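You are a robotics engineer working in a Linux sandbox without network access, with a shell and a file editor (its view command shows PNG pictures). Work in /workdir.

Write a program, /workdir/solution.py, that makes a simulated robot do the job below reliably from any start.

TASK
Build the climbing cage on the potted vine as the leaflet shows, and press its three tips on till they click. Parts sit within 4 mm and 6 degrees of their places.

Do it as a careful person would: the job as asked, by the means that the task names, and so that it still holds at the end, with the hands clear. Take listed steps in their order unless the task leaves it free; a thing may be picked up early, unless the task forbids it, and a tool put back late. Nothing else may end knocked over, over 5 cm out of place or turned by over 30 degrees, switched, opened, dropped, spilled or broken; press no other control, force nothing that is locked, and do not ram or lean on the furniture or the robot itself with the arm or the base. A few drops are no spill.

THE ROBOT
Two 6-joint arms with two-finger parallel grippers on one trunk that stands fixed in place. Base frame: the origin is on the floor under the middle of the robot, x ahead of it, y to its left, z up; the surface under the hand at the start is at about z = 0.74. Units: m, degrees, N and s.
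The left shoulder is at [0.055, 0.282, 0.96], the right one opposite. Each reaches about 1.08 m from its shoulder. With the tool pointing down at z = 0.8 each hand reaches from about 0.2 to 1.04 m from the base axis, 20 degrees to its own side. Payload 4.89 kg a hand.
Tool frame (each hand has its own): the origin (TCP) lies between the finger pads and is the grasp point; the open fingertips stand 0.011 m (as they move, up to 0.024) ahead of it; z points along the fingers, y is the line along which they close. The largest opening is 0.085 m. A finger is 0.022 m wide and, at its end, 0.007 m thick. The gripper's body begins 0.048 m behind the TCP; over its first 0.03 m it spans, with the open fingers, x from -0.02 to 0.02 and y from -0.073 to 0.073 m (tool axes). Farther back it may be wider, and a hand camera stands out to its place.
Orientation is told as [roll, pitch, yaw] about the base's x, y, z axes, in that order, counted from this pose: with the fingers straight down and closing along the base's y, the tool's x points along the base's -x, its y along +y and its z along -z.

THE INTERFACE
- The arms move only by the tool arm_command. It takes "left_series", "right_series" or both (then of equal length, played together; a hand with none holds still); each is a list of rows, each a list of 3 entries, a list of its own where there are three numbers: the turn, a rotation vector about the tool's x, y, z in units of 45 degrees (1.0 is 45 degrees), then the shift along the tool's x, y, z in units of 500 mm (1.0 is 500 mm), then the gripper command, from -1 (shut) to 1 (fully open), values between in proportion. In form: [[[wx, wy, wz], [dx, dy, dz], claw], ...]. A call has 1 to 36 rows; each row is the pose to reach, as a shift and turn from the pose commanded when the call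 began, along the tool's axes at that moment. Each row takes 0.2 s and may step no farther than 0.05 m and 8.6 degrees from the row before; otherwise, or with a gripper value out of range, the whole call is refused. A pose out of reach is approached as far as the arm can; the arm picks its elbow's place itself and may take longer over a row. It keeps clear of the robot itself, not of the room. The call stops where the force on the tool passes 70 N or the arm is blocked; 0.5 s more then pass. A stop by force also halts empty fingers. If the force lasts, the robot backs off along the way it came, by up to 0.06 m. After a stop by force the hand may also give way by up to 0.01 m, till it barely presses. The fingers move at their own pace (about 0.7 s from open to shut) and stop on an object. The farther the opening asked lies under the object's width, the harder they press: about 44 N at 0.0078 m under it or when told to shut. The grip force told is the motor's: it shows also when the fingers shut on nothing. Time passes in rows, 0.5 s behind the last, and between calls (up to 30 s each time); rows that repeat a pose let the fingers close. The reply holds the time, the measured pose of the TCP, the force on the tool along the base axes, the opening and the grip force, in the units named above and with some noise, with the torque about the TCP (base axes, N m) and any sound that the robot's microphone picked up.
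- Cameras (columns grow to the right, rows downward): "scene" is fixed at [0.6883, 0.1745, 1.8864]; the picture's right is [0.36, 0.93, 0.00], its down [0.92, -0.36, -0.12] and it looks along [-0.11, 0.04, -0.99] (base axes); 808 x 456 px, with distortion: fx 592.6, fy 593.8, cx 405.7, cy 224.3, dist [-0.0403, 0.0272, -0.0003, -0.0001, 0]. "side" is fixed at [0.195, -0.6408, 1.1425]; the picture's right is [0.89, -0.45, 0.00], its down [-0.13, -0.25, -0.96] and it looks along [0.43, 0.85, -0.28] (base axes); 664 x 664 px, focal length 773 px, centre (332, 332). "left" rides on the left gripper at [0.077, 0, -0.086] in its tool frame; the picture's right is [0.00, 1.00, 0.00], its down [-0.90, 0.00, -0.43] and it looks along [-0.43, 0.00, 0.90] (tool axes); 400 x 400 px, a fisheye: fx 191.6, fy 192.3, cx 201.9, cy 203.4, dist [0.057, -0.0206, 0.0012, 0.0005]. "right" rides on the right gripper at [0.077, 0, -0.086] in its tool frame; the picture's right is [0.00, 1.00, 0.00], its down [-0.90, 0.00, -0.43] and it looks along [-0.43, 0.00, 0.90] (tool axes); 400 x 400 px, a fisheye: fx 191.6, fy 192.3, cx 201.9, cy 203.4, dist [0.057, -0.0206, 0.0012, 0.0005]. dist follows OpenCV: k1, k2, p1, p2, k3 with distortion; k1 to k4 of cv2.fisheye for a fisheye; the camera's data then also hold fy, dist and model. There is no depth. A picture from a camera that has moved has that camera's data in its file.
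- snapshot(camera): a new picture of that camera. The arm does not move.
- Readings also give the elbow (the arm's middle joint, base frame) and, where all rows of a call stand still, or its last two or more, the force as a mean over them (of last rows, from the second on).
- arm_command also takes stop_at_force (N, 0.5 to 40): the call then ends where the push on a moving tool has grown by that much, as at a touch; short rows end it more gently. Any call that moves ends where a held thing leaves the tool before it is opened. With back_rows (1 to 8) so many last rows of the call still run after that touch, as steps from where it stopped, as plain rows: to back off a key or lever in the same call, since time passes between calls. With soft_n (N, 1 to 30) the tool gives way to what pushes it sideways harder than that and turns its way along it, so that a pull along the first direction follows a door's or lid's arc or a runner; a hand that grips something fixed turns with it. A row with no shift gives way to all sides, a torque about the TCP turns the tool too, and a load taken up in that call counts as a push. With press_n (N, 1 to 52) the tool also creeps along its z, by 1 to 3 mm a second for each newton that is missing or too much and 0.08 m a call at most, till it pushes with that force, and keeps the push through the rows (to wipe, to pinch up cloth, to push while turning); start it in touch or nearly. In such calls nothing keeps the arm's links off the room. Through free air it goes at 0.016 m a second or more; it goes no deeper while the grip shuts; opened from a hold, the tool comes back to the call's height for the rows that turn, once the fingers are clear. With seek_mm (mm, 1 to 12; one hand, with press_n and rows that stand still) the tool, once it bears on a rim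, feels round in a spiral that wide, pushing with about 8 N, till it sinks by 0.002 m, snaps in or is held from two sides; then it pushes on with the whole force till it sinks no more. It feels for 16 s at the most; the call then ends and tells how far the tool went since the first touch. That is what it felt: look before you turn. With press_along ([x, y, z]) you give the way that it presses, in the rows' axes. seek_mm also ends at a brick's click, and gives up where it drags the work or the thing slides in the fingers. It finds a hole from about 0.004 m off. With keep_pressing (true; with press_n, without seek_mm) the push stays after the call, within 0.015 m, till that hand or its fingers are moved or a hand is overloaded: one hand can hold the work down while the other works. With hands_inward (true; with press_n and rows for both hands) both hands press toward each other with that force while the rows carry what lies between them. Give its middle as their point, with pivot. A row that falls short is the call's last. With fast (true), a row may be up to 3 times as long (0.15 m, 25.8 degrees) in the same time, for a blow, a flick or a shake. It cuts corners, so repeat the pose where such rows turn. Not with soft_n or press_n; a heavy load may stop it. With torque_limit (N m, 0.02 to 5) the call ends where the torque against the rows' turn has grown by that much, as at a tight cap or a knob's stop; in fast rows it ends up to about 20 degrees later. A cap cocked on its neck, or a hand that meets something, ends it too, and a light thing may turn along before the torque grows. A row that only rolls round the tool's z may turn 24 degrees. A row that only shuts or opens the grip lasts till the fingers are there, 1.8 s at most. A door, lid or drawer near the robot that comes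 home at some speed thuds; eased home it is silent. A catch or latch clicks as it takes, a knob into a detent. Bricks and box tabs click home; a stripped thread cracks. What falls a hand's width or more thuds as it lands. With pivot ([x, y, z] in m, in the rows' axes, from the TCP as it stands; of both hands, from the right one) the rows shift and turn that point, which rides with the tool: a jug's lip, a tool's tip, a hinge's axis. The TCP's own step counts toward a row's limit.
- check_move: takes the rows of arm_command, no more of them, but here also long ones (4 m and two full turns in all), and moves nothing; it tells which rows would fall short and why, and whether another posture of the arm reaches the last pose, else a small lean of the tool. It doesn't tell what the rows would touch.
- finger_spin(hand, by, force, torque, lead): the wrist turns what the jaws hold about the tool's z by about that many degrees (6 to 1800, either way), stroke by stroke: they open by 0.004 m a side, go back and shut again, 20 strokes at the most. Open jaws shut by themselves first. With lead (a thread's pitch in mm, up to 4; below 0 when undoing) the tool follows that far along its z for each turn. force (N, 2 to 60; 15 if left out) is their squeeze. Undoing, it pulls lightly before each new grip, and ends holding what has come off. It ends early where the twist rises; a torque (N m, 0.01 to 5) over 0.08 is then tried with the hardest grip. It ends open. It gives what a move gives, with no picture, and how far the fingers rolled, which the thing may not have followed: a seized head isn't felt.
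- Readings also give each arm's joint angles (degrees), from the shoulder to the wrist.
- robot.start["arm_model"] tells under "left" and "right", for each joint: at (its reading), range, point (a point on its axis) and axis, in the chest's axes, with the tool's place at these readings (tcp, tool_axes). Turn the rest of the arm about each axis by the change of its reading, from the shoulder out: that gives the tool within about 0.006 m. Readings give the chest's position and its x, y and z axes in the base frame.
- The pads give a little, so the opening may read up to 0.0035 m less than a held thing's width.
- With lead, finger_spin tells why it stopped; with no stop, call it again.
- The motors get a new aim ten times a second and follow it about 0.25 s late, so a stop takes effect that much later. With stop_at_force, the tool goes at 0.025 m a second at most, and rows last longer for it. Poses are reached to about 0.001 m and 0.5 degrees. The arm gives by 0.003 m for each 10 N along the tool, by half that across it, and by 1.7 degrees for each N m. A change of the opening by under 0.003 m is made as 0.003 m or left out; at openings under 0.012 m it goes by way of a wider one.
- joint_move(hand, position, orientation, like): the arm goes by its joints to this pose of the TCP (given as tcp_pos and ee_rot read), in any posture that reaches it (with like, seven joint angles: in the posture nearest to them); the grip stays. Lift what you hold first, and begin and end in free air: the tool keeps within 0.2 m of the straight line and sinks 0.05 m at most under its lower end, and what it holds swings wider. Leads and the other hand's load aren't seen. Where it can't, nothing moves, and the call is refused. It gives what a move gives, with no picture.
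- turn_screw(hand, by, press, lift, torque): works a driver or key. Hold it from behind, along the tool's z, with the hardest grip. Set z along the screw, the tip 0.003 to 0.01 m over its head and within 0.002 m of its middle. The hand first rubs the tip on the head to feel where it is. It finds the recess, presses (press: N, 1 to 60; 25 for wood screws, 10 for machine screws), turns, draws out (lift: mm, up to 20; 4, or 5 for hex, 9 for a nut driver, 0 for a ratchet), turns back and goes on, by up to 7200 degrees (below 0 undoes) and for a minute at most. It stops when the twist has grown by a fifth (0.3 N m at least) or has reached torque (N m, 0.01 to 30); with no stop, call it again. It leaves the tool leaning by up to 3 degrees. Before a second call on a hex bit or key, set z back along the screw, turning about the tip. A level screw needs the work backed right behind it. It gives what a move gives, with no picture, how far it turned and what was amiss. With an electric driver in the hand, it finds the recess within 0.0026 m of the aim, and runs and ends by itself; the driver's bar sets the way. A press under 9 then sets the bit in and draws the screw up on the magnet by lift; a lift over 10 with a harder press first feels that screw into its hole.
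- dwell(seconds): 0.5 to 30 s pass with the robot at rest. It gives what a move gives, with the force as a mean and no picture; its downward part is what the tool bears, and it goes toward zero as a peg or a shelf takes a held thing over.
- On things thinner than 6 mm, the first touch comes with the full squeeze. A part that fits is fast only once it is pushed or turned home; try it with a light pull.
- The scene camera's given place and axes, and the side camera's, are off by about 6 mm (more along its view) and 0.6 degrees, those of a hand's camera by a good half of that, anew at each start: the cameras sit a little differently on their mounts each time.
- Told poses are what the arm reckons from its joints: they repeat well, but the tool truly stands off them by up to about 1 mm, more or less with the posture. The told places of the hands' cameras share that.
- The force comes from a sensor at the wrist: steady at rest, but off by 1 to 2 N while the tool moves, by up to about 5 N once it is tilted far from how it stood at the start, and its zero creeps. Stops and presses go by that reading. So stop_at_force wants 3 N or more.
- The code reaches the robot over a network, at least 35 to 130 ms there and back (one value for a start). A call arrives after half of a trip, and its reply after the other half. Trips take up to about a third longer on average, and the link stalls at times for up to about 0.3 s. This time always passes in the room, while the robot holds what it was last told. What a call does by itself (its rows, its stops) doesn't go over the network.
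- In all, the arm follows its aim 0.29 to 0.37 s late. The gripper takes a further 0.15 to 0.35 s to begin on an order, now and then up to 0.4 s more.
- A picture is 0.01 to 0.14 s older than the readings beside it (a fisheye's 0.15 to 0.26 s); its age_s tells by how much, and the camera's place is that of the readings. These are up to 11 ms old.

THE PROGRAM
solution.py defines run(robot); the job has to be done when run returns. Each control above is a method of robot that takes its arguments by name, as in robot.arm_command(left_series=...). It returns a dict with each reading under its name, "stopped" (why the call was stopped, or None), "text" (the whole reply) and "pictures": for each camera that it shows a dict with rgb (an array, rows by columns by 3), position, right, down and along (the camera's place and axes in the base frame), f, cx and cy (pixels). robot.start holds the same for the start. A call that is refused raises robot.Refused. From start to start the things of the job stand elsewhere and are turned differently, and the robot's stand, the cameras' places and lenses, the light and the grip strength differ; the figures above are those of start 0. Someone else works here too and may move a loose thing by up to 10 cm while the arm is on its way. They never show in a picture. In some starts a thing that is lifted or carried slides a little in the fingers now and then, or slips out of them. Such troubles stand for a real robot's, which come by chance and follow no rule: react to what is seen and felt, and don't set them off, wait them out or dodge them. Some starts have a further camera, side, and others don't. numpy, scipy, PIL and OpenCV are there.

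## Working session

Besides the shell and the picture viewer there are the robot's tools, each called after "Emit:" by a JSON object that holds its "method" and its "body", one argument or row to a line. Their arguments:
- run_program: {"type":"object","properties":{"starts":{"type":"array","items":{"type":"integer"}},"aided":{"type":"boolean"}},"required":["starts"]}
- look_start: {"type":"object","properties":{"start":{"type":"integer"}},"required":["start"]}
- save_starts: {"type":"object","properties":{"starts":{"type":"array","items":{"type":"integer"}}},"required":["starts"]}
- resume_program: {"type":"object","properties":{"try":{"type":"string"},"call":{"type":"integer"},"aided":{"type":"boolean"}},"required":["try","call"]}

Start 0 reads:
time: 0.0
left_tcp_pos: [0.4909, 0.271, 1.1177]
left_ee_rot: [0.0, -0.1, -0.1]
left_ft_force: [0.0, 0.0, 0.0]
left_ft_torque: [0.0, 0.0, 0.0]
left_finger_gap: 0.0852
left_gripper_force: 0.2
left_joint angles: [2.0, -7.6, 0.0, 100.7, 93.3, 90.0, 1.9]
left_elbow: [0.004, 0.4149, 1.3811]
right_tcp_pos: [0.522, -0.2044, 1.0777]
right_ee_rot: [0.0, 0.0, 0.0]
right_ft_force: [0.0, 0.0, 0.0]
right_ft_torque: [0.0, 0.0, 0.0]
right_finger_gap: 0.0852
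right_gripper_force: 0.1
right_joint angles: [9.8, 0.8, 0.0, 98.8, 99.5, 90.0, 9.8]
right_elbow: [0.0642, -0.4119, 1.3851]
chest position: [-0.0001, 0.0001, 0.9601]
chest axes: [[1.0, 0.0, 0.0], [0.0, 1.0, 0.0], [0.0, 0.0, 1.0]]
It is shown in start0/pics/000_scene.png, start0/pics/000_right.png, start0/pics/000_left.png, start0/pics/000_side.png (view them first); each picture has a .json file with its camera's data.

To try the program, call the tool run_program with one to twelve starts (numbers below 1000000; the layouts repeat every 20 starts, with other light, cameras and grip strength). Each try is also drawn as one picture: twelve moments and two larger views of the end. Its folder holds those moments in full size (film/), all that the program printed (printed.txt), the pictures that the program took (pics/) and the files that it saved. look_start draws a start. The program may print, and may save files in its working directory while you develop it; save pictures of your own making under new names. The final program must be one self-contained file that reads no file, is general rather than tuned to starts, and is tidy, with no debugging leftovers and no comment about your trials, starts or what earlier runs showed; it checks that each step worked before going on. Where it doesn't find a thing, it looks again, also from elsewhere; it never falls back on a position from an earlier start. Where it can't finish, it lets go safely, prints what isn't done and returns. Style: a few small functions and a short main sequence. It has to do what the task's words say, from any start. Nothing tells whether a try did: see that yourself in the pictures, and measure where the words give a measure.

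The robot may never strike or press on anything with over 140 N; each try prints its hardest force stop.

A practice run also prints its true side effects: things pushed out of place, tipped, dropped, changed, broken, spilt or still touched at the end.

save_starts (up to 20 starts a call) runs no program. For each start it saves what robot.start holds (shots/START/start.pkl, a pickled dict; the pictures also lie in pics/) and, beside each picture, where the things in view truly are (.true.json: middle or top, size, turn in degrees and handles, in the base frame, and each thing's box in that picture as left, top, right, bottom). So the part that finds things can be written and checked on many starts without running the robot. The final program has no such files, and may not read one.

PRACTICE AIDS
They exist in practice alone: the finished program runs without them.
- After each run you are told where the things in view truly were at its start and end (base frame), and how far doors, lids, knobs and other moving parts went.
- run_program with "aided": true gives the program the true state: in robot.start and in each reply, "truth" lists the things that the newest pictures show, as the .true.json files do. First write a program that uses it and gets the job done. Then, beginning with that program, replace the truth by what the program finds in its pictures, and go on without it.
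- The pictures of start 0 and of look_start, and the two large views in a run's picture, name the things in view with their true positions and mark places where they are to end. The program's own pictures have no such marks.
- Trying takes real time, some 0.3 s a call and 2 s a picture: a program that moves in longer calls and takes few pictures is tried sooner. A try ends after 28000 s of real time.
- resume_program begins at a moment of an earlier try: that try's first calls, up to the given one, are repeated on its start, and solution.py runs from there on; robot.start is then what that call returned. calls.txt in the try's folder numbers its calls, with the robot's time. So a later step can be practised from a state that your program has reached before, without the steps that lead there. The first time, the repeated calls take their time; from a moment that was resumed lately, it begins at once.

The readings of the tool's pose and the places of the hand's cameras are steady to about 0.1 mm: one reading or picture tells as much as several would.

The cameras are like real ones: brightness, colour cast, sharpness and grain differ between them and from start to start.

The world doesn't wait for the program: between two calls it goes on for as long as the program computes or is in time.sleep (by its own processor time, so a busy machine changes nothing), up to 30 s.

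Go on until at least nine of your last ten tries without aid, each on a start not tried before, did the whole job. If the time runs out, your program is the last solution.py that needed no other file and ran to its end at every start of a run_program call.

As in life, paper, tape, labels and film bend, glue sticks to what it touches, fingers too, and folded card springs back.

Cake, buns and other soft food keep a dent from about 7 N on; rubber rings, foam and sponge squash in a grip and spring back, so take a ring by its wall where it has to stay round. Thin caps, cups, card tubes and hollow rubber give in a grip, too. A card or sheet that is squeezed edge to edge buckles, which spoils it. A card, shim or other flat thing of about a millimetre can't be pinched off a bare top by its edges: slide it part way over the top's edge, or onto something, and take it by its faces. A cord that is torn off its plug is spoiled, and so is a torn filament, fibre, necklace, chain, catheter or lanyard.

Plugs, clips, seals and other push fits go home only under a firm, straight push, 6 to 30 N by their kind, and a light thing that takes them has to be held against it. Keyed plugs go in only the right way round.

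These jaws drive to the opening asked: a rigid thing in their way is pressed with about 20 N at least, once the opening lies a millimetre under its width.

```bash
cd /workdir; ls -laR . | head -50; cat start0/pics/*.json; nproc; free -g; python3 -c "import cv2, numpy, scipy; print(cv2.__version__, numpy.__version__, scipy.__version__)"
```

```text
.:
total 16
drwxr-xr-x  4 agent agent 4096 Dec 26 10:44 .
drwxr-xr-x 22 root  root  4096 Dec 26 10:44 ..
drwxr-xr-x  2 agent agent 4096 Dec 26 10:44 pics
drwxr-xr-x  3 agent agent 4096 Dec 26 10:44 start0

./pics:
total 8
drwxr-xr-x 2 agent agent 4096 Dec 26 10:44 .
drwxr-xr-x 4 agent agent 4096 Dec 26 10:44 ..

./start0:
total 12
drwxr-xr-x 3 agent agent 4096 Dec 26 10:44 .
drwxr-xr-x 4 agent agent 4096 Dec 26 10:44 ..
drwxr-xr-x 2 agent agent 4096 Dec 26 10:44 pics

./start0/pics:
total 1548
drwxr-xr-x 2 agent agent   4096 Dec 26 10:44 .
drwxr-xr-x 3 agent agent   4096 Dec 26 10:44 ..
-rw-r--r-- 1 agent agent    272 Jan  1  1970 000_left.json
-rw-r--r-- 1 agent agent 207252 Jan  1  1970 000_left.png
-rw-r--r-- 1 agent agent    271 Jan  1  1970 000_right.json
-rw-r--r-- 1 agent agent 239633 Jan  1  1970 000_right.png
-rw-r--r-- 1 agent agent    277 Jan  1  1970 000_scene.json
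-rw-r--r-- 1 agent agent 503709 Jan  1  1970 000_scene.png
-rw-r--r-- 1 agent agent    197 Jan  1  1970 000_side.json
-rw-r--r-- 1 agent agent 603629 Jan  1  1970 000_side.png
{"position": [0.4136, 0.2716, 1.2042], "right": [0.0014, 1.0, -0.0012], "down": [0.9016, -0.0008, 0.4325], "along": [0.4325, -0.0017, -0.9016], "f": 191.6, "cx": 201.9, "cy": 203.4, "fy": 192.3, "dist": [0.057, -0.0206, 0.0012, 0.0005], "model": "fisheye", "age_s": 0.183}{"position": [0.446, -0.2042, 1.1641], "right": [0.0003, 1.0, -0.0014], "down": [0.9026, 0.0003, 0.4306], "along": [0.4306, -0.0014, -0.9026], "f": 191.6, "cx": 201.9, "cy": 203.4, "fy": 192.3, "dist": [0.057, -0.0206, 0.0012, 0.0005], "model": "fisheye", "age_s": 0.173}{"position": [0.6883, 0.1745, 1.8864], "right": [0.3639, 0.9314, 0.0], "down": [0.9243, -0.3611, -0.1233], "along": [-0.1148, 0.0449, -0.9924], "f": 592.6, "cx": 405.7, "cy": 224.3, "fy": 593.8, "dist": [-0.0403, 0.0272, -0.0003, -0.0001, 0], "model": "radial", "age_s": 0.079}{"position": [0.195, -0.6408, 1.1425], "right": [0.8914, -0.4532, 0.0], "down": [-0.1286, -0.253, -0.9589], "along": [0.4345, 0.8548, -0.2839], "f": 772.8, "cx": 332.0, "cy": 332.0, "age_s": 0.079}2
               total        used        free      shared  buff/cache   available
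Mem:               3           0           3           0           0           3
Swap:              0           0           0
4.12.0 2.3.5 1.16.1
```

View /workdir/start0/pics/000_scene.png

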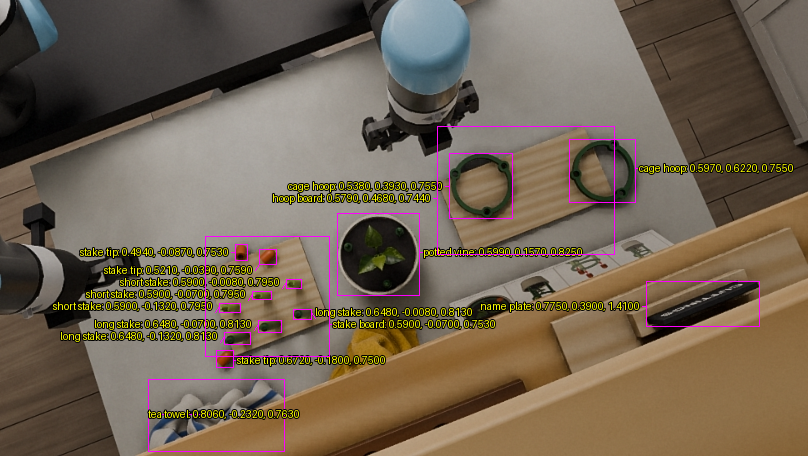

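View /workdir/start0/pics/000_side.png

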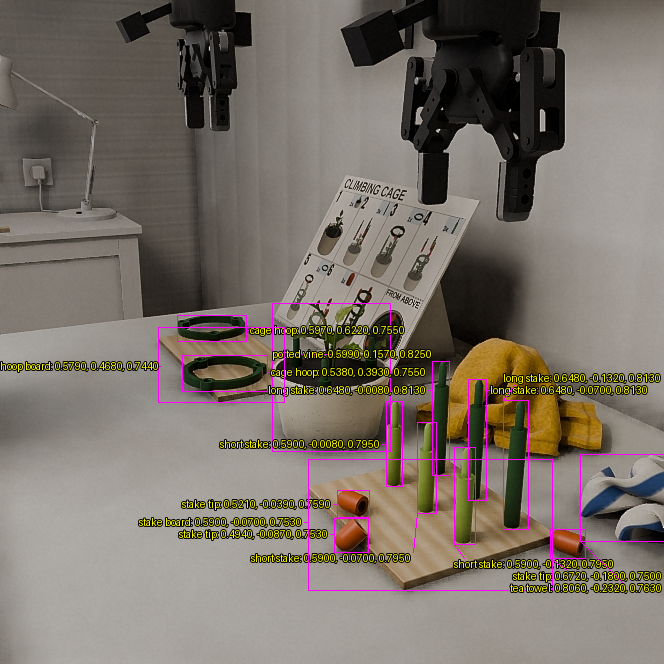

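View /workdir/start0/pics/000_left.png

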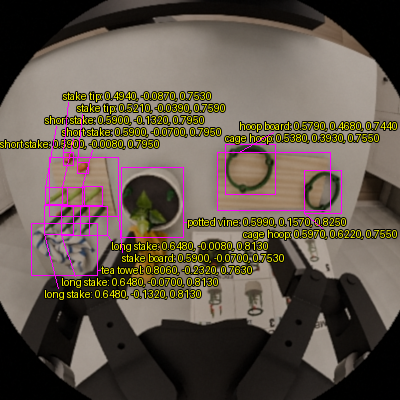

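View /workdir/start0/pics/000_right.png

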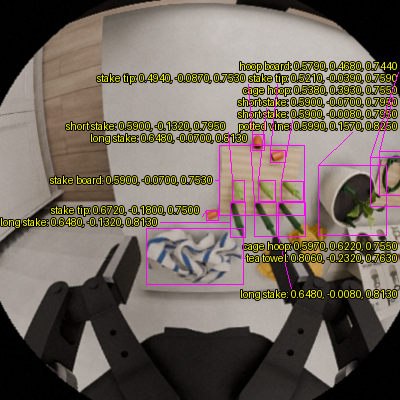

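Emit:
{"method": "save_starts", "body": {
  "starts": [0,1,2,3,4,5,6,7,8,9,10,11,12,13,14,15,16,17,18,19]
}}

```text
shots/0: start.pkl, pics/000_scene.true.json, pics/000_right.true.json, pics/000_left.true.json, pics/000_side.true.json
shots/1: start.pkl, pics/000_scene.true.json, pics/000_right.true.json, pics/000_left.true.json, pics/000_side.true.json
shots/2: start.pkl, pics/000_scene.true.json, pics/000_right.true.json, pics/000_left.true.json, pics/000_side.true.json
shots/3: start.pkl, pics/000_scene.true.json, pics/000_right.true.json, pics/000_left.true.json, pics/000_side.true.json
shots/4: start.pkl, pics/000_scene.true.json, pics/000_right.true.json, pics/000_left.true.json, pics/000_side.true.json
shots/5: start.pkl, pics/000_scene.true.json, pics/000_right.true.json, pics/000_left.true.json, pics/000_side.true.json
shots/6: start.pkl, pics/000_scene.true.json, pics/000_right.true.json, pics/000_left.true.json, pics/000_side.true.json
shots/7: start.pkl, pics/000_scene.true.json, pics/000_right.true.json, pics/000_left.true.json, pics/000_side.true.json
shots/8: start.pkl, pics/000_scene.true.json, pics/000_right.true.json, pics/000_left.true.json, pics/000_side.true.json
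shots/9: start.pkl, pics/000_scene.true.json, pics/000_right.true.json, pics/000_left.true.json, pics/000_side.true.json
shots/10: start.pkl, pics/000_scene.true.json, pics/000_right.true.json, pics/000_left.true.json, pics/000_side.true.json
shots/11: start.pkl, pics/000_scene.true.json, pics/000_right.true.json, pics/000_left.true.json, pics/000_side.true.json
shots/12: start.pkl, pics/000_scene.true.json, pics/000_right.true.json, pics/000_left.true.json, pics/000_side.true.json
shots/13: start.pkl, pics/000_scene.true.json, pics/000_right.true.json, pics/000_left.true.json, pics/000_side.true.json
shots/14: start.pkl, pics/000_scene.true.json, pics/000_right.true.json, pics/000_left.true.json, pics/000_side.true.json
shots/15: start.pkl, pics/000_scene.true.json, pics/000_right.true.json, pics/000_left.true.json, pics/000_side.true.json
shots/16: start.pkl, pics/000_scene.true.json, pics/000_right.true.json, pics/000_left.true.json, pics/000_side.true.json
shots/17: start.pkl, pics/000_scene.true.json, pics/000_right.true.json, pics/000_left.true.json, pics/000_side.true.json
shots/18: start.pkl, pics/000_scene.true.json, pics/000_right.true.json, pics/000_left.true.json, pics/000_side.true.json
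shots/19: start.pkl, pics/000_scene.true.json, pics/000_right.true.json, pics/000_left.true.json, pics/000_side.true.json
```

```bash
cd /workdir; ls shots/0 shots/0/pics; cat shots/0/pics/000_scene.true.json; python3 -c "
import pickle
d=pickle.load(open('shots/0/start.pkl','rb'))
for k,v in d.items():
    if k=='pictures':
        for c,p in v.items(): print(c,{a:(b if a!='rgb' else b.shape) for a,b in p.items()})
    else: print(k,repr(v))
"; for i in $(seq 0 19); do ls shots/$i/pics/*.png | tr '\n' ' '; echo; done
```

```text
shots/0:
pics
start.pkl

shots/0/pics:
000_left.json
000_left.png
000_left.true.json
000_right.json
000_right.png
000_right.true.json
000_scene.json
000_scene.png
000_scene.true.json
000_side.json
000_side.png
000_side.true.json
{"time_s": 0.0, "things": [{"name": "potted vine", "centre": [0.599, 0.157, 0.825], "size": [0.146, 0.146, 0.17], "yaw": 26.0, "tilt": 0, "foot_top_z": [0.74, 0.91], "box": [337, 213, 419, 295]}, {"name": "long stake", "centre": [0.648, -0.008, 0.813], "size": [0.016, 0.016, 0.128], "yaw": -90.0, "tilt": 0, "foot_top_z": [0.749, 0.877], "box": [293, 309, 311, 319]}, {"name": "long stake", "centre": [0.648, -0.07, 0.813], "size": [0.016, 0.016, 0.128], "yaw": -90.0, "tilt": 0, "foot_top_z": [0.749, 0.877], "box": [258, 320, 281, 332]}, {"name": "long stake", "centre": [0.648, -0.132, 0.813], "size": [0.016, 0.016, 0.128], "yaw": -90.0, "tilt": 0, "foot_top_z": [0.749, 0.877], "box": [224, 332, 250, 344]}, {"name": "cage hoop", "centre": [0.597, 0.622, 0.755], "size": [0.124, 0.118, 0.012], "yaw": 136.0, "tilt": 0, "foot_top_z": [0.749, 0.761], "box": [569, 139, 635, 202]}, {"name": "short stake", "centre": [0.59, -0.008, 0.795], "size": [0.016, 0.016, 0.093], "yaw": -90.0, "tilt": 0, "foot_top_z": [0.749, 0.842], "box":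 [286, 279, 301, 288]}, {"name": "short stake", "centre": [0.59, -0.07, 0.795], "size": [0.016, 0.016, 0.093], "yaw": -90.0, "tilt": 0, "foot_top_z": [0.749, 0.842], "box": [252, 291, 271, 299]}, {"name": "short stake", "centre": [0.59, -0.132, 0.795], "size": [0.016, 0.016, 0.093], "yaw": -90.0, "tilt": 0, "foot_top_z": [0.749, 0.842], "box": [219, 303, 240, 312]}, {"name": "cage hoop", "centre": [0.538, 0.393, 0.755], "size": [0.124, 0.118, 0.012], "yaw": 108.0, "tilt": 0, "foot_top_z": [0.749, 0.761], "box": [449, 153, 512, 218]}, {"name": "stake tip", "centre": [0.521, -0.039, 0.759], "size": [0.021, 0.02, 0.029], "yaw": -158.0, "tilt": 90, "foot_top_z": [0.749, 0.769], "box": [259, 249, 276, 264]}, {"name": "stake tip", "centre": [0.494, -0.087, 0.753], "size": [0.021, 0.02, 0.029], "yaw": -96.0, "tilt": 130, "foot_top_z": [0.735, 0.77], "box": [235, 244, 247, 260]}, {"name": "stake tip", "centre": [0.672, -0.18, 0.75], "size": [0.021, 0.02, 0.029], "yaw": -155.0, "tilt": 90, "foot_top_z": [0.736, 0.764], "box": [216, 350, 233, 367]}, {"name": "stake board", "centre": [0.59, -0.07, 0.753], "size": [0.19, 0.17, 0.027], "yaw": -90.0, "tilt": 0, "foot_top_z": [0.74, 0.767], "box": [205, 236, 329, 356]}, {"name": "name plate", "centre": [0.775, 0.39, 1.41], "size": [0.08, 0.005, 0.042], "yaw": -90.0, "tilt": 0, "foot_top_z": [1.389, 1.431], "box": [646, 281, 759, 326]}, {"name": "tea towel", "centre": [0.806, -0.232, 0.763], "corners": [[0.75, -0.352, 0.761], [0.869, -0.372, 0.741], [0.92, -0.185, 0.753], [0.766, -0.112, 0.756]], "top_z": 0.816, "own_corners": [[0.816, -0.094, 0.741], [0.737, -0.239, 0.741], [0.878, -0.34, 0.741], [0.884, -0.2, 0.752]], "lies_open": 0.23, "box": [148, 379, 284, 451]}, {"name": "hoop board", "centre": [0.579, 0.468, 0.744], "size": [0.31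, 0.15, 0.009], "yaw": -90.0, "tilt": 0, "foot_top_z": [0.74, 0.749], "box": [437, 126, 614, 254]}]}stopped None
text 'time: 0.0\nleft_tcp_pos: [0.4909, 0.271, 1.1177]\nleft_ee_rot: [0.0, -0.1, -0.1]\nleft_ft_force: [0.0, 0.0, 0.0]\nleft_ft_torque: [0.0, 0.0, 0.0]\nleft_finger_gap: 0.0852\nleft_gripper_force: 0.2\nleft_joint angles: [2.0, -7.6, 0.0, 100.7, 93.3, 90.0, 1.9]\nleft_elbow: [0.004, 0.4149, 1.3811]\nright_tcp_pos: [0.522, -0.2044, 1.0777]\nright_ee_rot: [0.0, 0.0, 0.0]\nright_ft_force: [0.0, 0.0, 0.0]\nright_ft_torque: [0.0, 0.0, 0.0]\nright_finger_gap: 0.0852\nright_gripper_force: 0.1\nright_joint angles: [9.8, 0.8, 0.0, 98.8, 99.5, 90.0, 9.8]\nright_elbow: [0.0642, -0.4119, 1.3851]\nchest position: [-0.0001, 0.0001, 0.9601]\nchest axes: [[1.0, 0.0, 0.0], [0.0, 1.0, 0.0], [0.0, 0.0, 1.0]]'
time 0.0
left_tcp_pos [0.4909, 0.271, 1.1177]
left_ee_rot [0.0, -0.1, -0.1]
left_ft_force [0.0, 0.0, 0.0]
left_ft_torque [0.0, 0.0, 0.0]
left_finger_gap 0.0852
left_gripper_force 0.2
left_joint angles [2.0, -7.6, 0.0, 100.7, 93.3, 90.0, 1.9]
left_elbow [0.004, 0.4149, 1.3811]
right_tcp_pos [0.522, -0.2044, 1.0777]
right_ee_rot [0.0, 0.0, 0.0]
right_ft_force [0.0, 0.0, 0.0]
right_ft_torque [0.0, 0.0, 0.0]
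right_finger_gap 0.0852
right_gripper_force 0.1
right_joint angles [9.8, 0.8, 0.0, 98.8, 99.5, 90.0, 9.8]
right_elbow [0.0642, -0.4119, 1.3851]
chest position [-0.0001, 0.0001, 0.9601]
chest axes [[1.0, 0.0, 0.0], [0.0, 1.0, 0.0], [0.0, 0.0, 1.0]]
scene {'position': array([0.6883, 0.1745, 1.8864]), 'right': array([0.3639, 0.9314, 0.    ]), 'down': array([ 0.9243, -0.3611, -0.1233]), 'along': array([-0.1148,  0.0449, -0.9924]), 'f': 592.6, 'cx': 405.7, 'cy': 224.3, 'fy': 593.8, 'dist': array([-0.0403,  0.0272, -0.0003, -0.0001,  0.    ]), 'model': 'radial', 'age_s': 0.079, 'rgb': (456, 808, 3)}
right {'position': array([ 0.446 , -0.2042,  1.1641]), 'right': array([ 3.0e-04,  1.0e+00, -1.4e-03]), 'down': array([9.026e-01, 3.000e-04, 4.306e-01]), 'along': array([ 0.4306, -0.0014, -0.9026]), 'f': 191.6, 'cx': 201.9, 'cy': 203.4, 'fy': 192.3, 'dist': array([ 0.057 , -0.0206,  0.0012,  0.0005]), 'model': 'fisheye', 'age_s': 0.173, 'rgb': (400, 400, 3)}
left {'position': array([0.4136, 0.2716, 1.2042]), 'right': array([ 0.0014,  1.    , -0.0012]), 'down': array([ 9.016e-01, -8.000e-04,  4.325e-01]), 'along': array([ 0.4325, -0.0017, -0.9016]), 'f': 191.6, 'cx': 201.9, 'cy': 203.4, 'fy': 192.3, 'dist': array([ 0.057 , -0.0206,  0.0012,  0.0005]), 'model': 'fisheye', 'age_s': 0.183, 'rgb': (400, 400, 3)}
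side {'position': array([ 0.195 , -0.6408,  1.1425]), 'right': array([ 0.8914, -0.4532,  0.    ]), 'down': array([-0.1286, -0.253 , -0.9589]), 'along': array([ 0.4345,  0.8548, -0.2839]), 'f': 772.8, 'cx': 332.0, 'cy': 332.0, 'age_s': 0.079, 'rgb': (664, 664, 3)}
arm_model {'left': {'at': [1.99, -7.58, 0.0, 100.75, 93.25, 89.99, 1.91], 'range': [[-170.0, 170.0], [-95.0, 112.0], [0.0, 0.0], [2.0, 164.0], [-66.0, 273.0], [-170.0, 170.0], [-175.0, 175.0]], 'point': [[0.06, 0.42, 0.0], [0.0552, 0.2821, 0.0], [0.0552, 0.2821, 0.0], [0.0037, 0.4149, 0.4213], [0.3949, 0.4014, 0.3996], [0.3905, 0.2745, 0.3996], [0.4906, 0.271, 0.2998]], 'axis': [[0.0, 0.0, -1.0], [0.0346, 0.9994, 0.0], [0.0, 0.0, 0.0], [0.0346, 0.9994, 0.0], [-0.0346, -0.9994, 0.0], [0.9994, -0.0346, 0.0014], [-0.0014, 0.0002, 1.0]], 'slides': [False, False, False, False, False, False, False], 'tcp': [0.4908, 0.271, 0.1577], 'tool_axes': [[-1.0, 0.0013, -0.0014], [0.0013, 1.0, -0.0002], [0.0014, -0.0002, -1.0]]}, 'right': {'at': [9.8, 0.77, 0.0, 98.79, 99.52, 90.0, 9.81], 'range': [[-170.0, 170.0], [-95.0, 112.0], [0.0, 0.0], [2.0, 164.0], [-66.0, 273.0], [-170.0, 170.0], [-175.0, 175.0]], 'point': [[0.06, -0.42, 0.0], [0.0365, -0.284, 0.0], [0.0365, -0.284, 0.0], [0.0644, -0.4121, 0.425], [0.4453, -0.3463, 0.3598], [0.4237, -0.2212, 0.3598], [0.5222, -0.2041, 0.2598]], 'axis': [[0.0, 0.0, 1.0], [-0.1703, 0.9854, 0.0], [0.0, 0.0, 0.0], [-0.1703, 0.9854, 0.0], [0.1703, -0.9854, 0.0], [-0.9854, -0.1703, 0.0007], [-0.0007, -0.0001, -1.0]], 'slides': [False, False, False, False, False, False, False], 'tcp': [0.5221, -0.2042, 0.1177], 'tool_axes': [[-1.0, 0.0, 0.0007], [0.0, 1.0, -0.0001], [-0.0007, -0.0001, -1.0]]}}
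shots/0/pics/000_left.png shots/0/pics/000_right.png shots/0/pics/000_scene.png shots/0/pics/000_side.png 
shots/1/pics/000_left.png shots/1/pics/000_right.png shots/1/pics/000_scene.png shots/1/pics/000_side.png 
shots/2/pics/000_left.png shots/2/pics/000_right.png shots/2/pics/000_scene.png shots/2/pics/000_side.png 
shots/3/pics/000_left.png shots/3/pics/000_right.png shots/3/pics/000_scene.png shots/3/pics/000_side.png 
shots/4/pics/000_left.png shots/4/pics/000_right.png shots/4/pics/000_scene.png shots/4/pics/000_side.png 
shots/5/pics/000_left.png shots/5/pics/000_right.png shots/5/pics/000_scene.png shots/5/pics/000_side.png 
shots/6/pics/000_left.png shots/6/pics/000_right.png shots/6/pics/000_scene.png shots/6/pics/000_side.png 
shots/7/pics/000_left.png shots/7/pics/000_right.png shots/7/pics/000_scene.png shots/7/pics/000_side.png 
shots/8/pics/000_left.png shots/8/pics/000_right.png shots/8/pics/000_scene.png shots/8/pics/000_side.png 
shots/9/pics/000_left.png shots/9/pics/000_right.png shots/9/pics/000_scene.png shots/9/pics/000_side.png 
shots/10/pics/000_left.png shots/10/pics/000_right.png shots/10/pics/000_scene.png shots/10/pics/000_side.png 
shots/11/pics/000_left.png shots/11/pics/000_right.png shots/11/pics/000_scene.png shots/11/pics/000_side.png 
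shots/12/pics/000_left.png shots/12/pics/000_right.png shots/12/pics/000_scene.png shots/12/pics/000_side.png 
shots/13/pics/000_left.png shots/13/pics/000_right.png shots/13/pics/000_scene.png shots/13/pics/000_side.png 
shots/14/pics/000_left.png shots/14/pics/000_right.png shots/14/pics/000_scene.png shots/14/pics/000_side.png 
shots/15/pics/000_left.png shots/15/pics/000_right.png shots/15/pics/000_scene.png shots/15/pics/000_side.png 
shots/16/pics/000_left.png shots/16/pics/000_right.png shots/16/pics/000_scene.png shots/16/pics/000_side.png 
shots/17/pics/000_left.png shots/17/pics/000_right.png shots/17/pics/000_scene.png shots/17/pics/000_side.png 
shots/18/pics/000_left.png shots/18/pics/000_right.png shots/18/pics/000_scene.png shots/18/pics/000_side.png 
shots/19/pics/000_left.png shots/19/pics/000_right.png shots/19/pics/000_scene.png shots/19/pics/000_side.png 
```

```bash
cd /workdir; mkdir -p v; python3 -c "
from PIL import Image
for cam,n,w,h in [('scene',2,808,456),('side',3,664,664)]:
    per=n*(4 if cam=='scene' else 2)
    for k in range(0,20,per):
        im=Image.new('RGB',(w*n,h*(per//n)))
        for j in range(per):
            if k+j<20: im.paste(Image.open(f'shots/{k+j}/pics/000_{cam}.png'),((j%n)*w,(j//n)*h))
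        im.save(f'v/{cam}_{k}.png')
im=Image.open('shots/0/pics/000_side.png').crop((160,160,640,600)).resize((1440,1320),Image.LANCZOS).save('v/a.png')
"
python3 - <<'E'
import json
for i in range(20):
    T={}
    for c in ['scene','side','left','right']:
        for t in json.load(open(f'/workdir/shots/{i}/pics/000_{c}.true.json'))['things']:
            T[(t['name'],tuple(t.get('centre',[])))]=t
    print('---',i)
    for (n,c),t in sorted(T.items()):
        print('  ',n,c,t.get('size'),t.get('yaw'),t.get('tilt'))
    if i>4: break
E
```

```text
--- 0
   cage hoop (0.538, 0.393, 0.755) [0.124, 0.118, 0.012] 108.0 0
   cage hoop (0.597, 0.622, 0.755) [0.124, 0.118, 0.012] 136.0 0
   hoop board (0.579, 0.468, 0.744) [0.31, 0.15, 0.009] -90.0 0
   long stake (0.648, -0.132, 0.813) [0.016, 0.016, 0.128] -90.0 0
   long stake (0.648, -0.07, 0.813) [0.016, 0.016, 0.128] -90.0 0
   long stake (0.648, -0.008, 0.813) [0.016, 0.016, 0.128] -90.0 0
   name plate (0.775, 0.39, 1.41) [0.08, 0.005, 0.042] -90.0 0
   potted vine (0.599, 0.157, 0.825) [0.146, 0.146, 0.17] 26.0 0
   short stake (0.59, -0.132, 0.795) [0.016, 0.016, 0.093] -90.0 0
   short stake (0.59, -0.07, 0.795) [0.016, 0.016, 0.093] -90.0 0
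   short stake (0.59, -0.008, 0.795) [0.016, 0.016, 0.093] -90.0 0
   stake board (0.59, -0.07, 0.753) [0.19, 0.17, 0.027] -90.0 0
   stake tip (0.494, -0.087, 0.753) [0.021, 0.02, 0.029] -96.0 130
   stake tip (0.521, -0.039, 0.759) [0.021, 0.02, 0.029] -158.0 90
   stake tip (0.672, -0.18, 0.75) [0.021, 0.02, 0.029] -155.0 90
   tea towel (0.806, -0.232, 0.763) None None None
--- 1
   cage hoop (0.551, 0.363, 0.755) [0.124, 0.118, 0.012] -178.0 0
   cage hoop (0.556, 0.623, 0.755) [0.124, 0.118, 0.012] 150.0 0
   hoop board (0.573, 0.472, 0.744) [0.31, 0.15, 0.009] -91.0 0
   long stake (0.648, -0.132, 0.813) [0.016, 0.016, 0.128] -90.0 0
   long stake (0.648, -0.07, 0.813) [0.016, 0.016, 0.128] -90.0 0
   long stake (0.648, -0.008, 0.813) [0.016, 0.016, 0.128] -90.0 0
   potted vine (0.59, 0.17, 0.825) [0.146, 0.146, 0.17] -133.0 0
   short stake (0.59, -0.132, 0.795) [0.016, 0.016, 0.093] -90.0 0
   short stake (0.59, -0.07, 0.795) [0.016, 0.016, 0.093] -90.0 0
   short stake (0.59, -0.008, 0.795) [0.016, 0.016, 0.093] -90.0 0
   stake board (0.59, -0.07, 0.753) [0.19, 0.17, 0.027] -90.0 0
   stake tip (0.498, 0.01, 0.757) [0.021, 0.02, 0.029] 97.0 56
   stake tip (0.548, -0.049, 0.759) [0.021, 0.02, 0.029] -56.0 90
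   stake tip (0.596, 0.05, 0.75) [0.021, 0.02, 0.029] -72.0 90
   tea towel (0.806, -0.232, 0.763) None None None
   yellow t-shirt (0.808, 0.074, 0.772) None None None
--- 2
   cage hoop (0.644, 0.407, 0.755) [0.124, 0.118, 0.012] -144.0 0
   cage hoop (0.669, 0.622, 0.755) [0.124, 0.118, 0.012] -161.0 0
   cage leaflet (0.888, 0.48, 0.873) [0.42, 0.193, 0.265] -97.0 0
   hoop board (0.635, 0.511, 0.744) [0.31, 0.15, 0.009] -92.0 0
   long stake (0.697, -0.069, 0.813) [0.016, 0.016, 0.128] -92.0 0
   long stake (0.698, -0.007, 0.813) [0.016, 0.016, 0.128] -92.0 0
   long stake (0.7, 0.055, 0.813) [0.016, 0.016, 0.128] -92.0 0
   potted vine (0.587, 0.21, 0.825) [0.146, 0.146, 0.17] 89.0 0
   short stake (0.639, -0.068, 0.795) [0.016, 0.016, 0.093] -92.0 0
   short stake (0.64, -0.006, 0.795) [0.016, 0.016, 0.093] -92.0 0
   short stake (0.642, 0.056, 0.795) [0.016, 0.016, 0.093] -92.0 0
   stake board (0.64, -0.006, 0.753) [0.19, 0.17, 0.027] -92.0 0
   stake tip (0.538, -0.014, 0.75) [0.021, 0.02, 0.029] 111.0 90
   stake tip (0.578, -0.086, 0.759) [0.021, 0.02, 0.029] 43.0 90
   stake tip (0.602, 0.079, 0.759) [0.021, 0.02, 0.029] -87.0 90
   yellow t-shirt (0.858, 0.124, 0.772) None None None
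--- 3
   cage hoop (0.66, 0.462, 0.755) [0.124, 0.118, 0.012] -55.0 0
   cage hoop (0.67, 0.652, 0.755) [0.124, 0.118, 0.012] 114.0 0
   cage leaflet (0.957, 0.536, 0.873) [0.42, 0.193, 0.265] -92.0 0
   hoop board (0.659, 0.577, 0.744) [0.31, 0.15, 0.009] -82.0 0
   long stake (0.748, -0.032, 0.813) [0.016, 0.016, 0.128] -90.0 0
   long stake (0.748, 0.03, 0.813) [0.016, 0.016, 0.128] -90.0 0
   long stake (0.748, 0.092, 0.813) [0.016, 0.016, 0.128] -90.0 0
   potted vine (0.616, 0.251, 0.825) [0.146, 0.146, 0.17] -40.0 0
   short stake (0.69, -0.032, 0.795) [0.016, 0.016, 0.093] -90.0 0
   short stake (0.69, 0.03, 0.795) [0.016, 0.016, 0.093] -90.0 0
   short stake (0.69, 0.092, 0.795) [0.016, 0.016, 0.093] -90.0 0
   stake board (0.69, 0.03, 0.753) [0.19, 0.17, 0.027] -90.0 0
   stake tip (0.651, -0.034, 0.759) [0.021, 0.02, 0.029] -105.0 90
   stake tip (0.718, -0.086, 0.75) [0.021, 0.02, 0.029] 86.0 90
   stake tip (0.785, 0.001, 0.753) [0.021, 0.02, 0.029] 96.0 133
   tea towel (0.906, -0.132, 0.763) None None None
--- 4
   cage hoop (0.563, 0.443, 0.755) [0.124, 0.118, 0.012] -3.0 0
   cage hoop (0.572, 0.599, 0.755) [0.124, 0.118, 0.012] -3.0 0
   cage leaflet (0.848, 0.5, 0.873) [0.42, 0.193, 0.265] -94.0 0
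   hoop board (0.569, 0.521, 0.744) [0.31, 0.15, 0.009] -93.0 0
   long stake (0.648, -0.132, 0.813) [0.016, 0.016, 0.128] -90.0 0
   long stake (0.648, -0.07, 0.813) [0.016, 0.016, 0.128] -90.0 0
   long stake (0.648, -0.008, 0.813) [0.016, 0.016, 0.128] -90.0 0
   potted vine (0.482, 0.174, 0.825) [0.146, 0.146, 0.17] 146.0 0
   short stake (0.59, -0.132, 0.795) [0.016, 0.016, 0.093] -90.0 0
   short stake (0.59, -0.07, 0.795) [0.016, 0.016, 0.093] -90.0 0
   short stake (0.59, -0.008, 0.795) [0.016, 0.016, 0.093] -90.0 0
   stake board (0.59, -0.07, 0.753) [0.19, 0.17, 0.027] -90.0 0
   stake tip (0.526, -0.035, 0.759) [0.021, 0.02, 0.029] -170.0 90
   stake tip (0.619, 0.039, 0.752) [0.021, 0.02, 0.029] -171.0 123
   stake tip (0.693, 0.023, 0.75) [0.021, 0.02, 0.029] 10.0 90
   yellow t-shirt (0.808, 0.074, 0.772) None None None
--- 5
   cage hoop (0.576, 0.395, 0.755) [0.124, 0.118, 0.012] -100.0 0
   cage hoop (0.59, 0.593, 0.755) [0.124, 0.118, 0.012] 9.0 0
   cage leaflet (0.846, 0.528, 0.873) [0.42, 0.193, 0.265] -90.0 0
   long stake (0.648, -0.082, 0.813) [0.016, 0.016, 0.128] -90.0 0
   long stake (0.648, -0.02, 0.813) [0.016, 0.016, 0.128] -90.0 0
   long stake (0.648, 0.042, 0.813) [0.016, 0.016, 0.128] -90.0 0
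   potted vine (0.603, 0.175, 0.825) [0.146, 0.146, 0.17] -89.0 0
   short stake (0.59, -0.082, 0.795) [0.016, 0.016, 0.093] -90.0 0
   short stake (0.59, -0.02, 0.795) [0.016, 0.016, 0.093] -90.0 0
   short stake (0.59, 0.042, 0.795) [0.016, 0.016, 0.093] -90.0 0
   stake board (0.59, -0.02, 0.753) [0.19, 0.17, 0.027] -90.0 0
   stake tip (0.478, -0.064, 0.75) [0.021, 0.02, 0.029] 44.0 90
   stake tip (0.557, -0.064, 0.759) [0.021, 0.02, 0.029] 172.0 90
   stake tip (0.703, -0.015, 0.75) [0.021, 0.02, 0.029] -92.0 90
   tea towel (0.806, -0.182, 0.763) None None None
   yellow t-shirt (0.808, 0.124, 0.772) None None None
```

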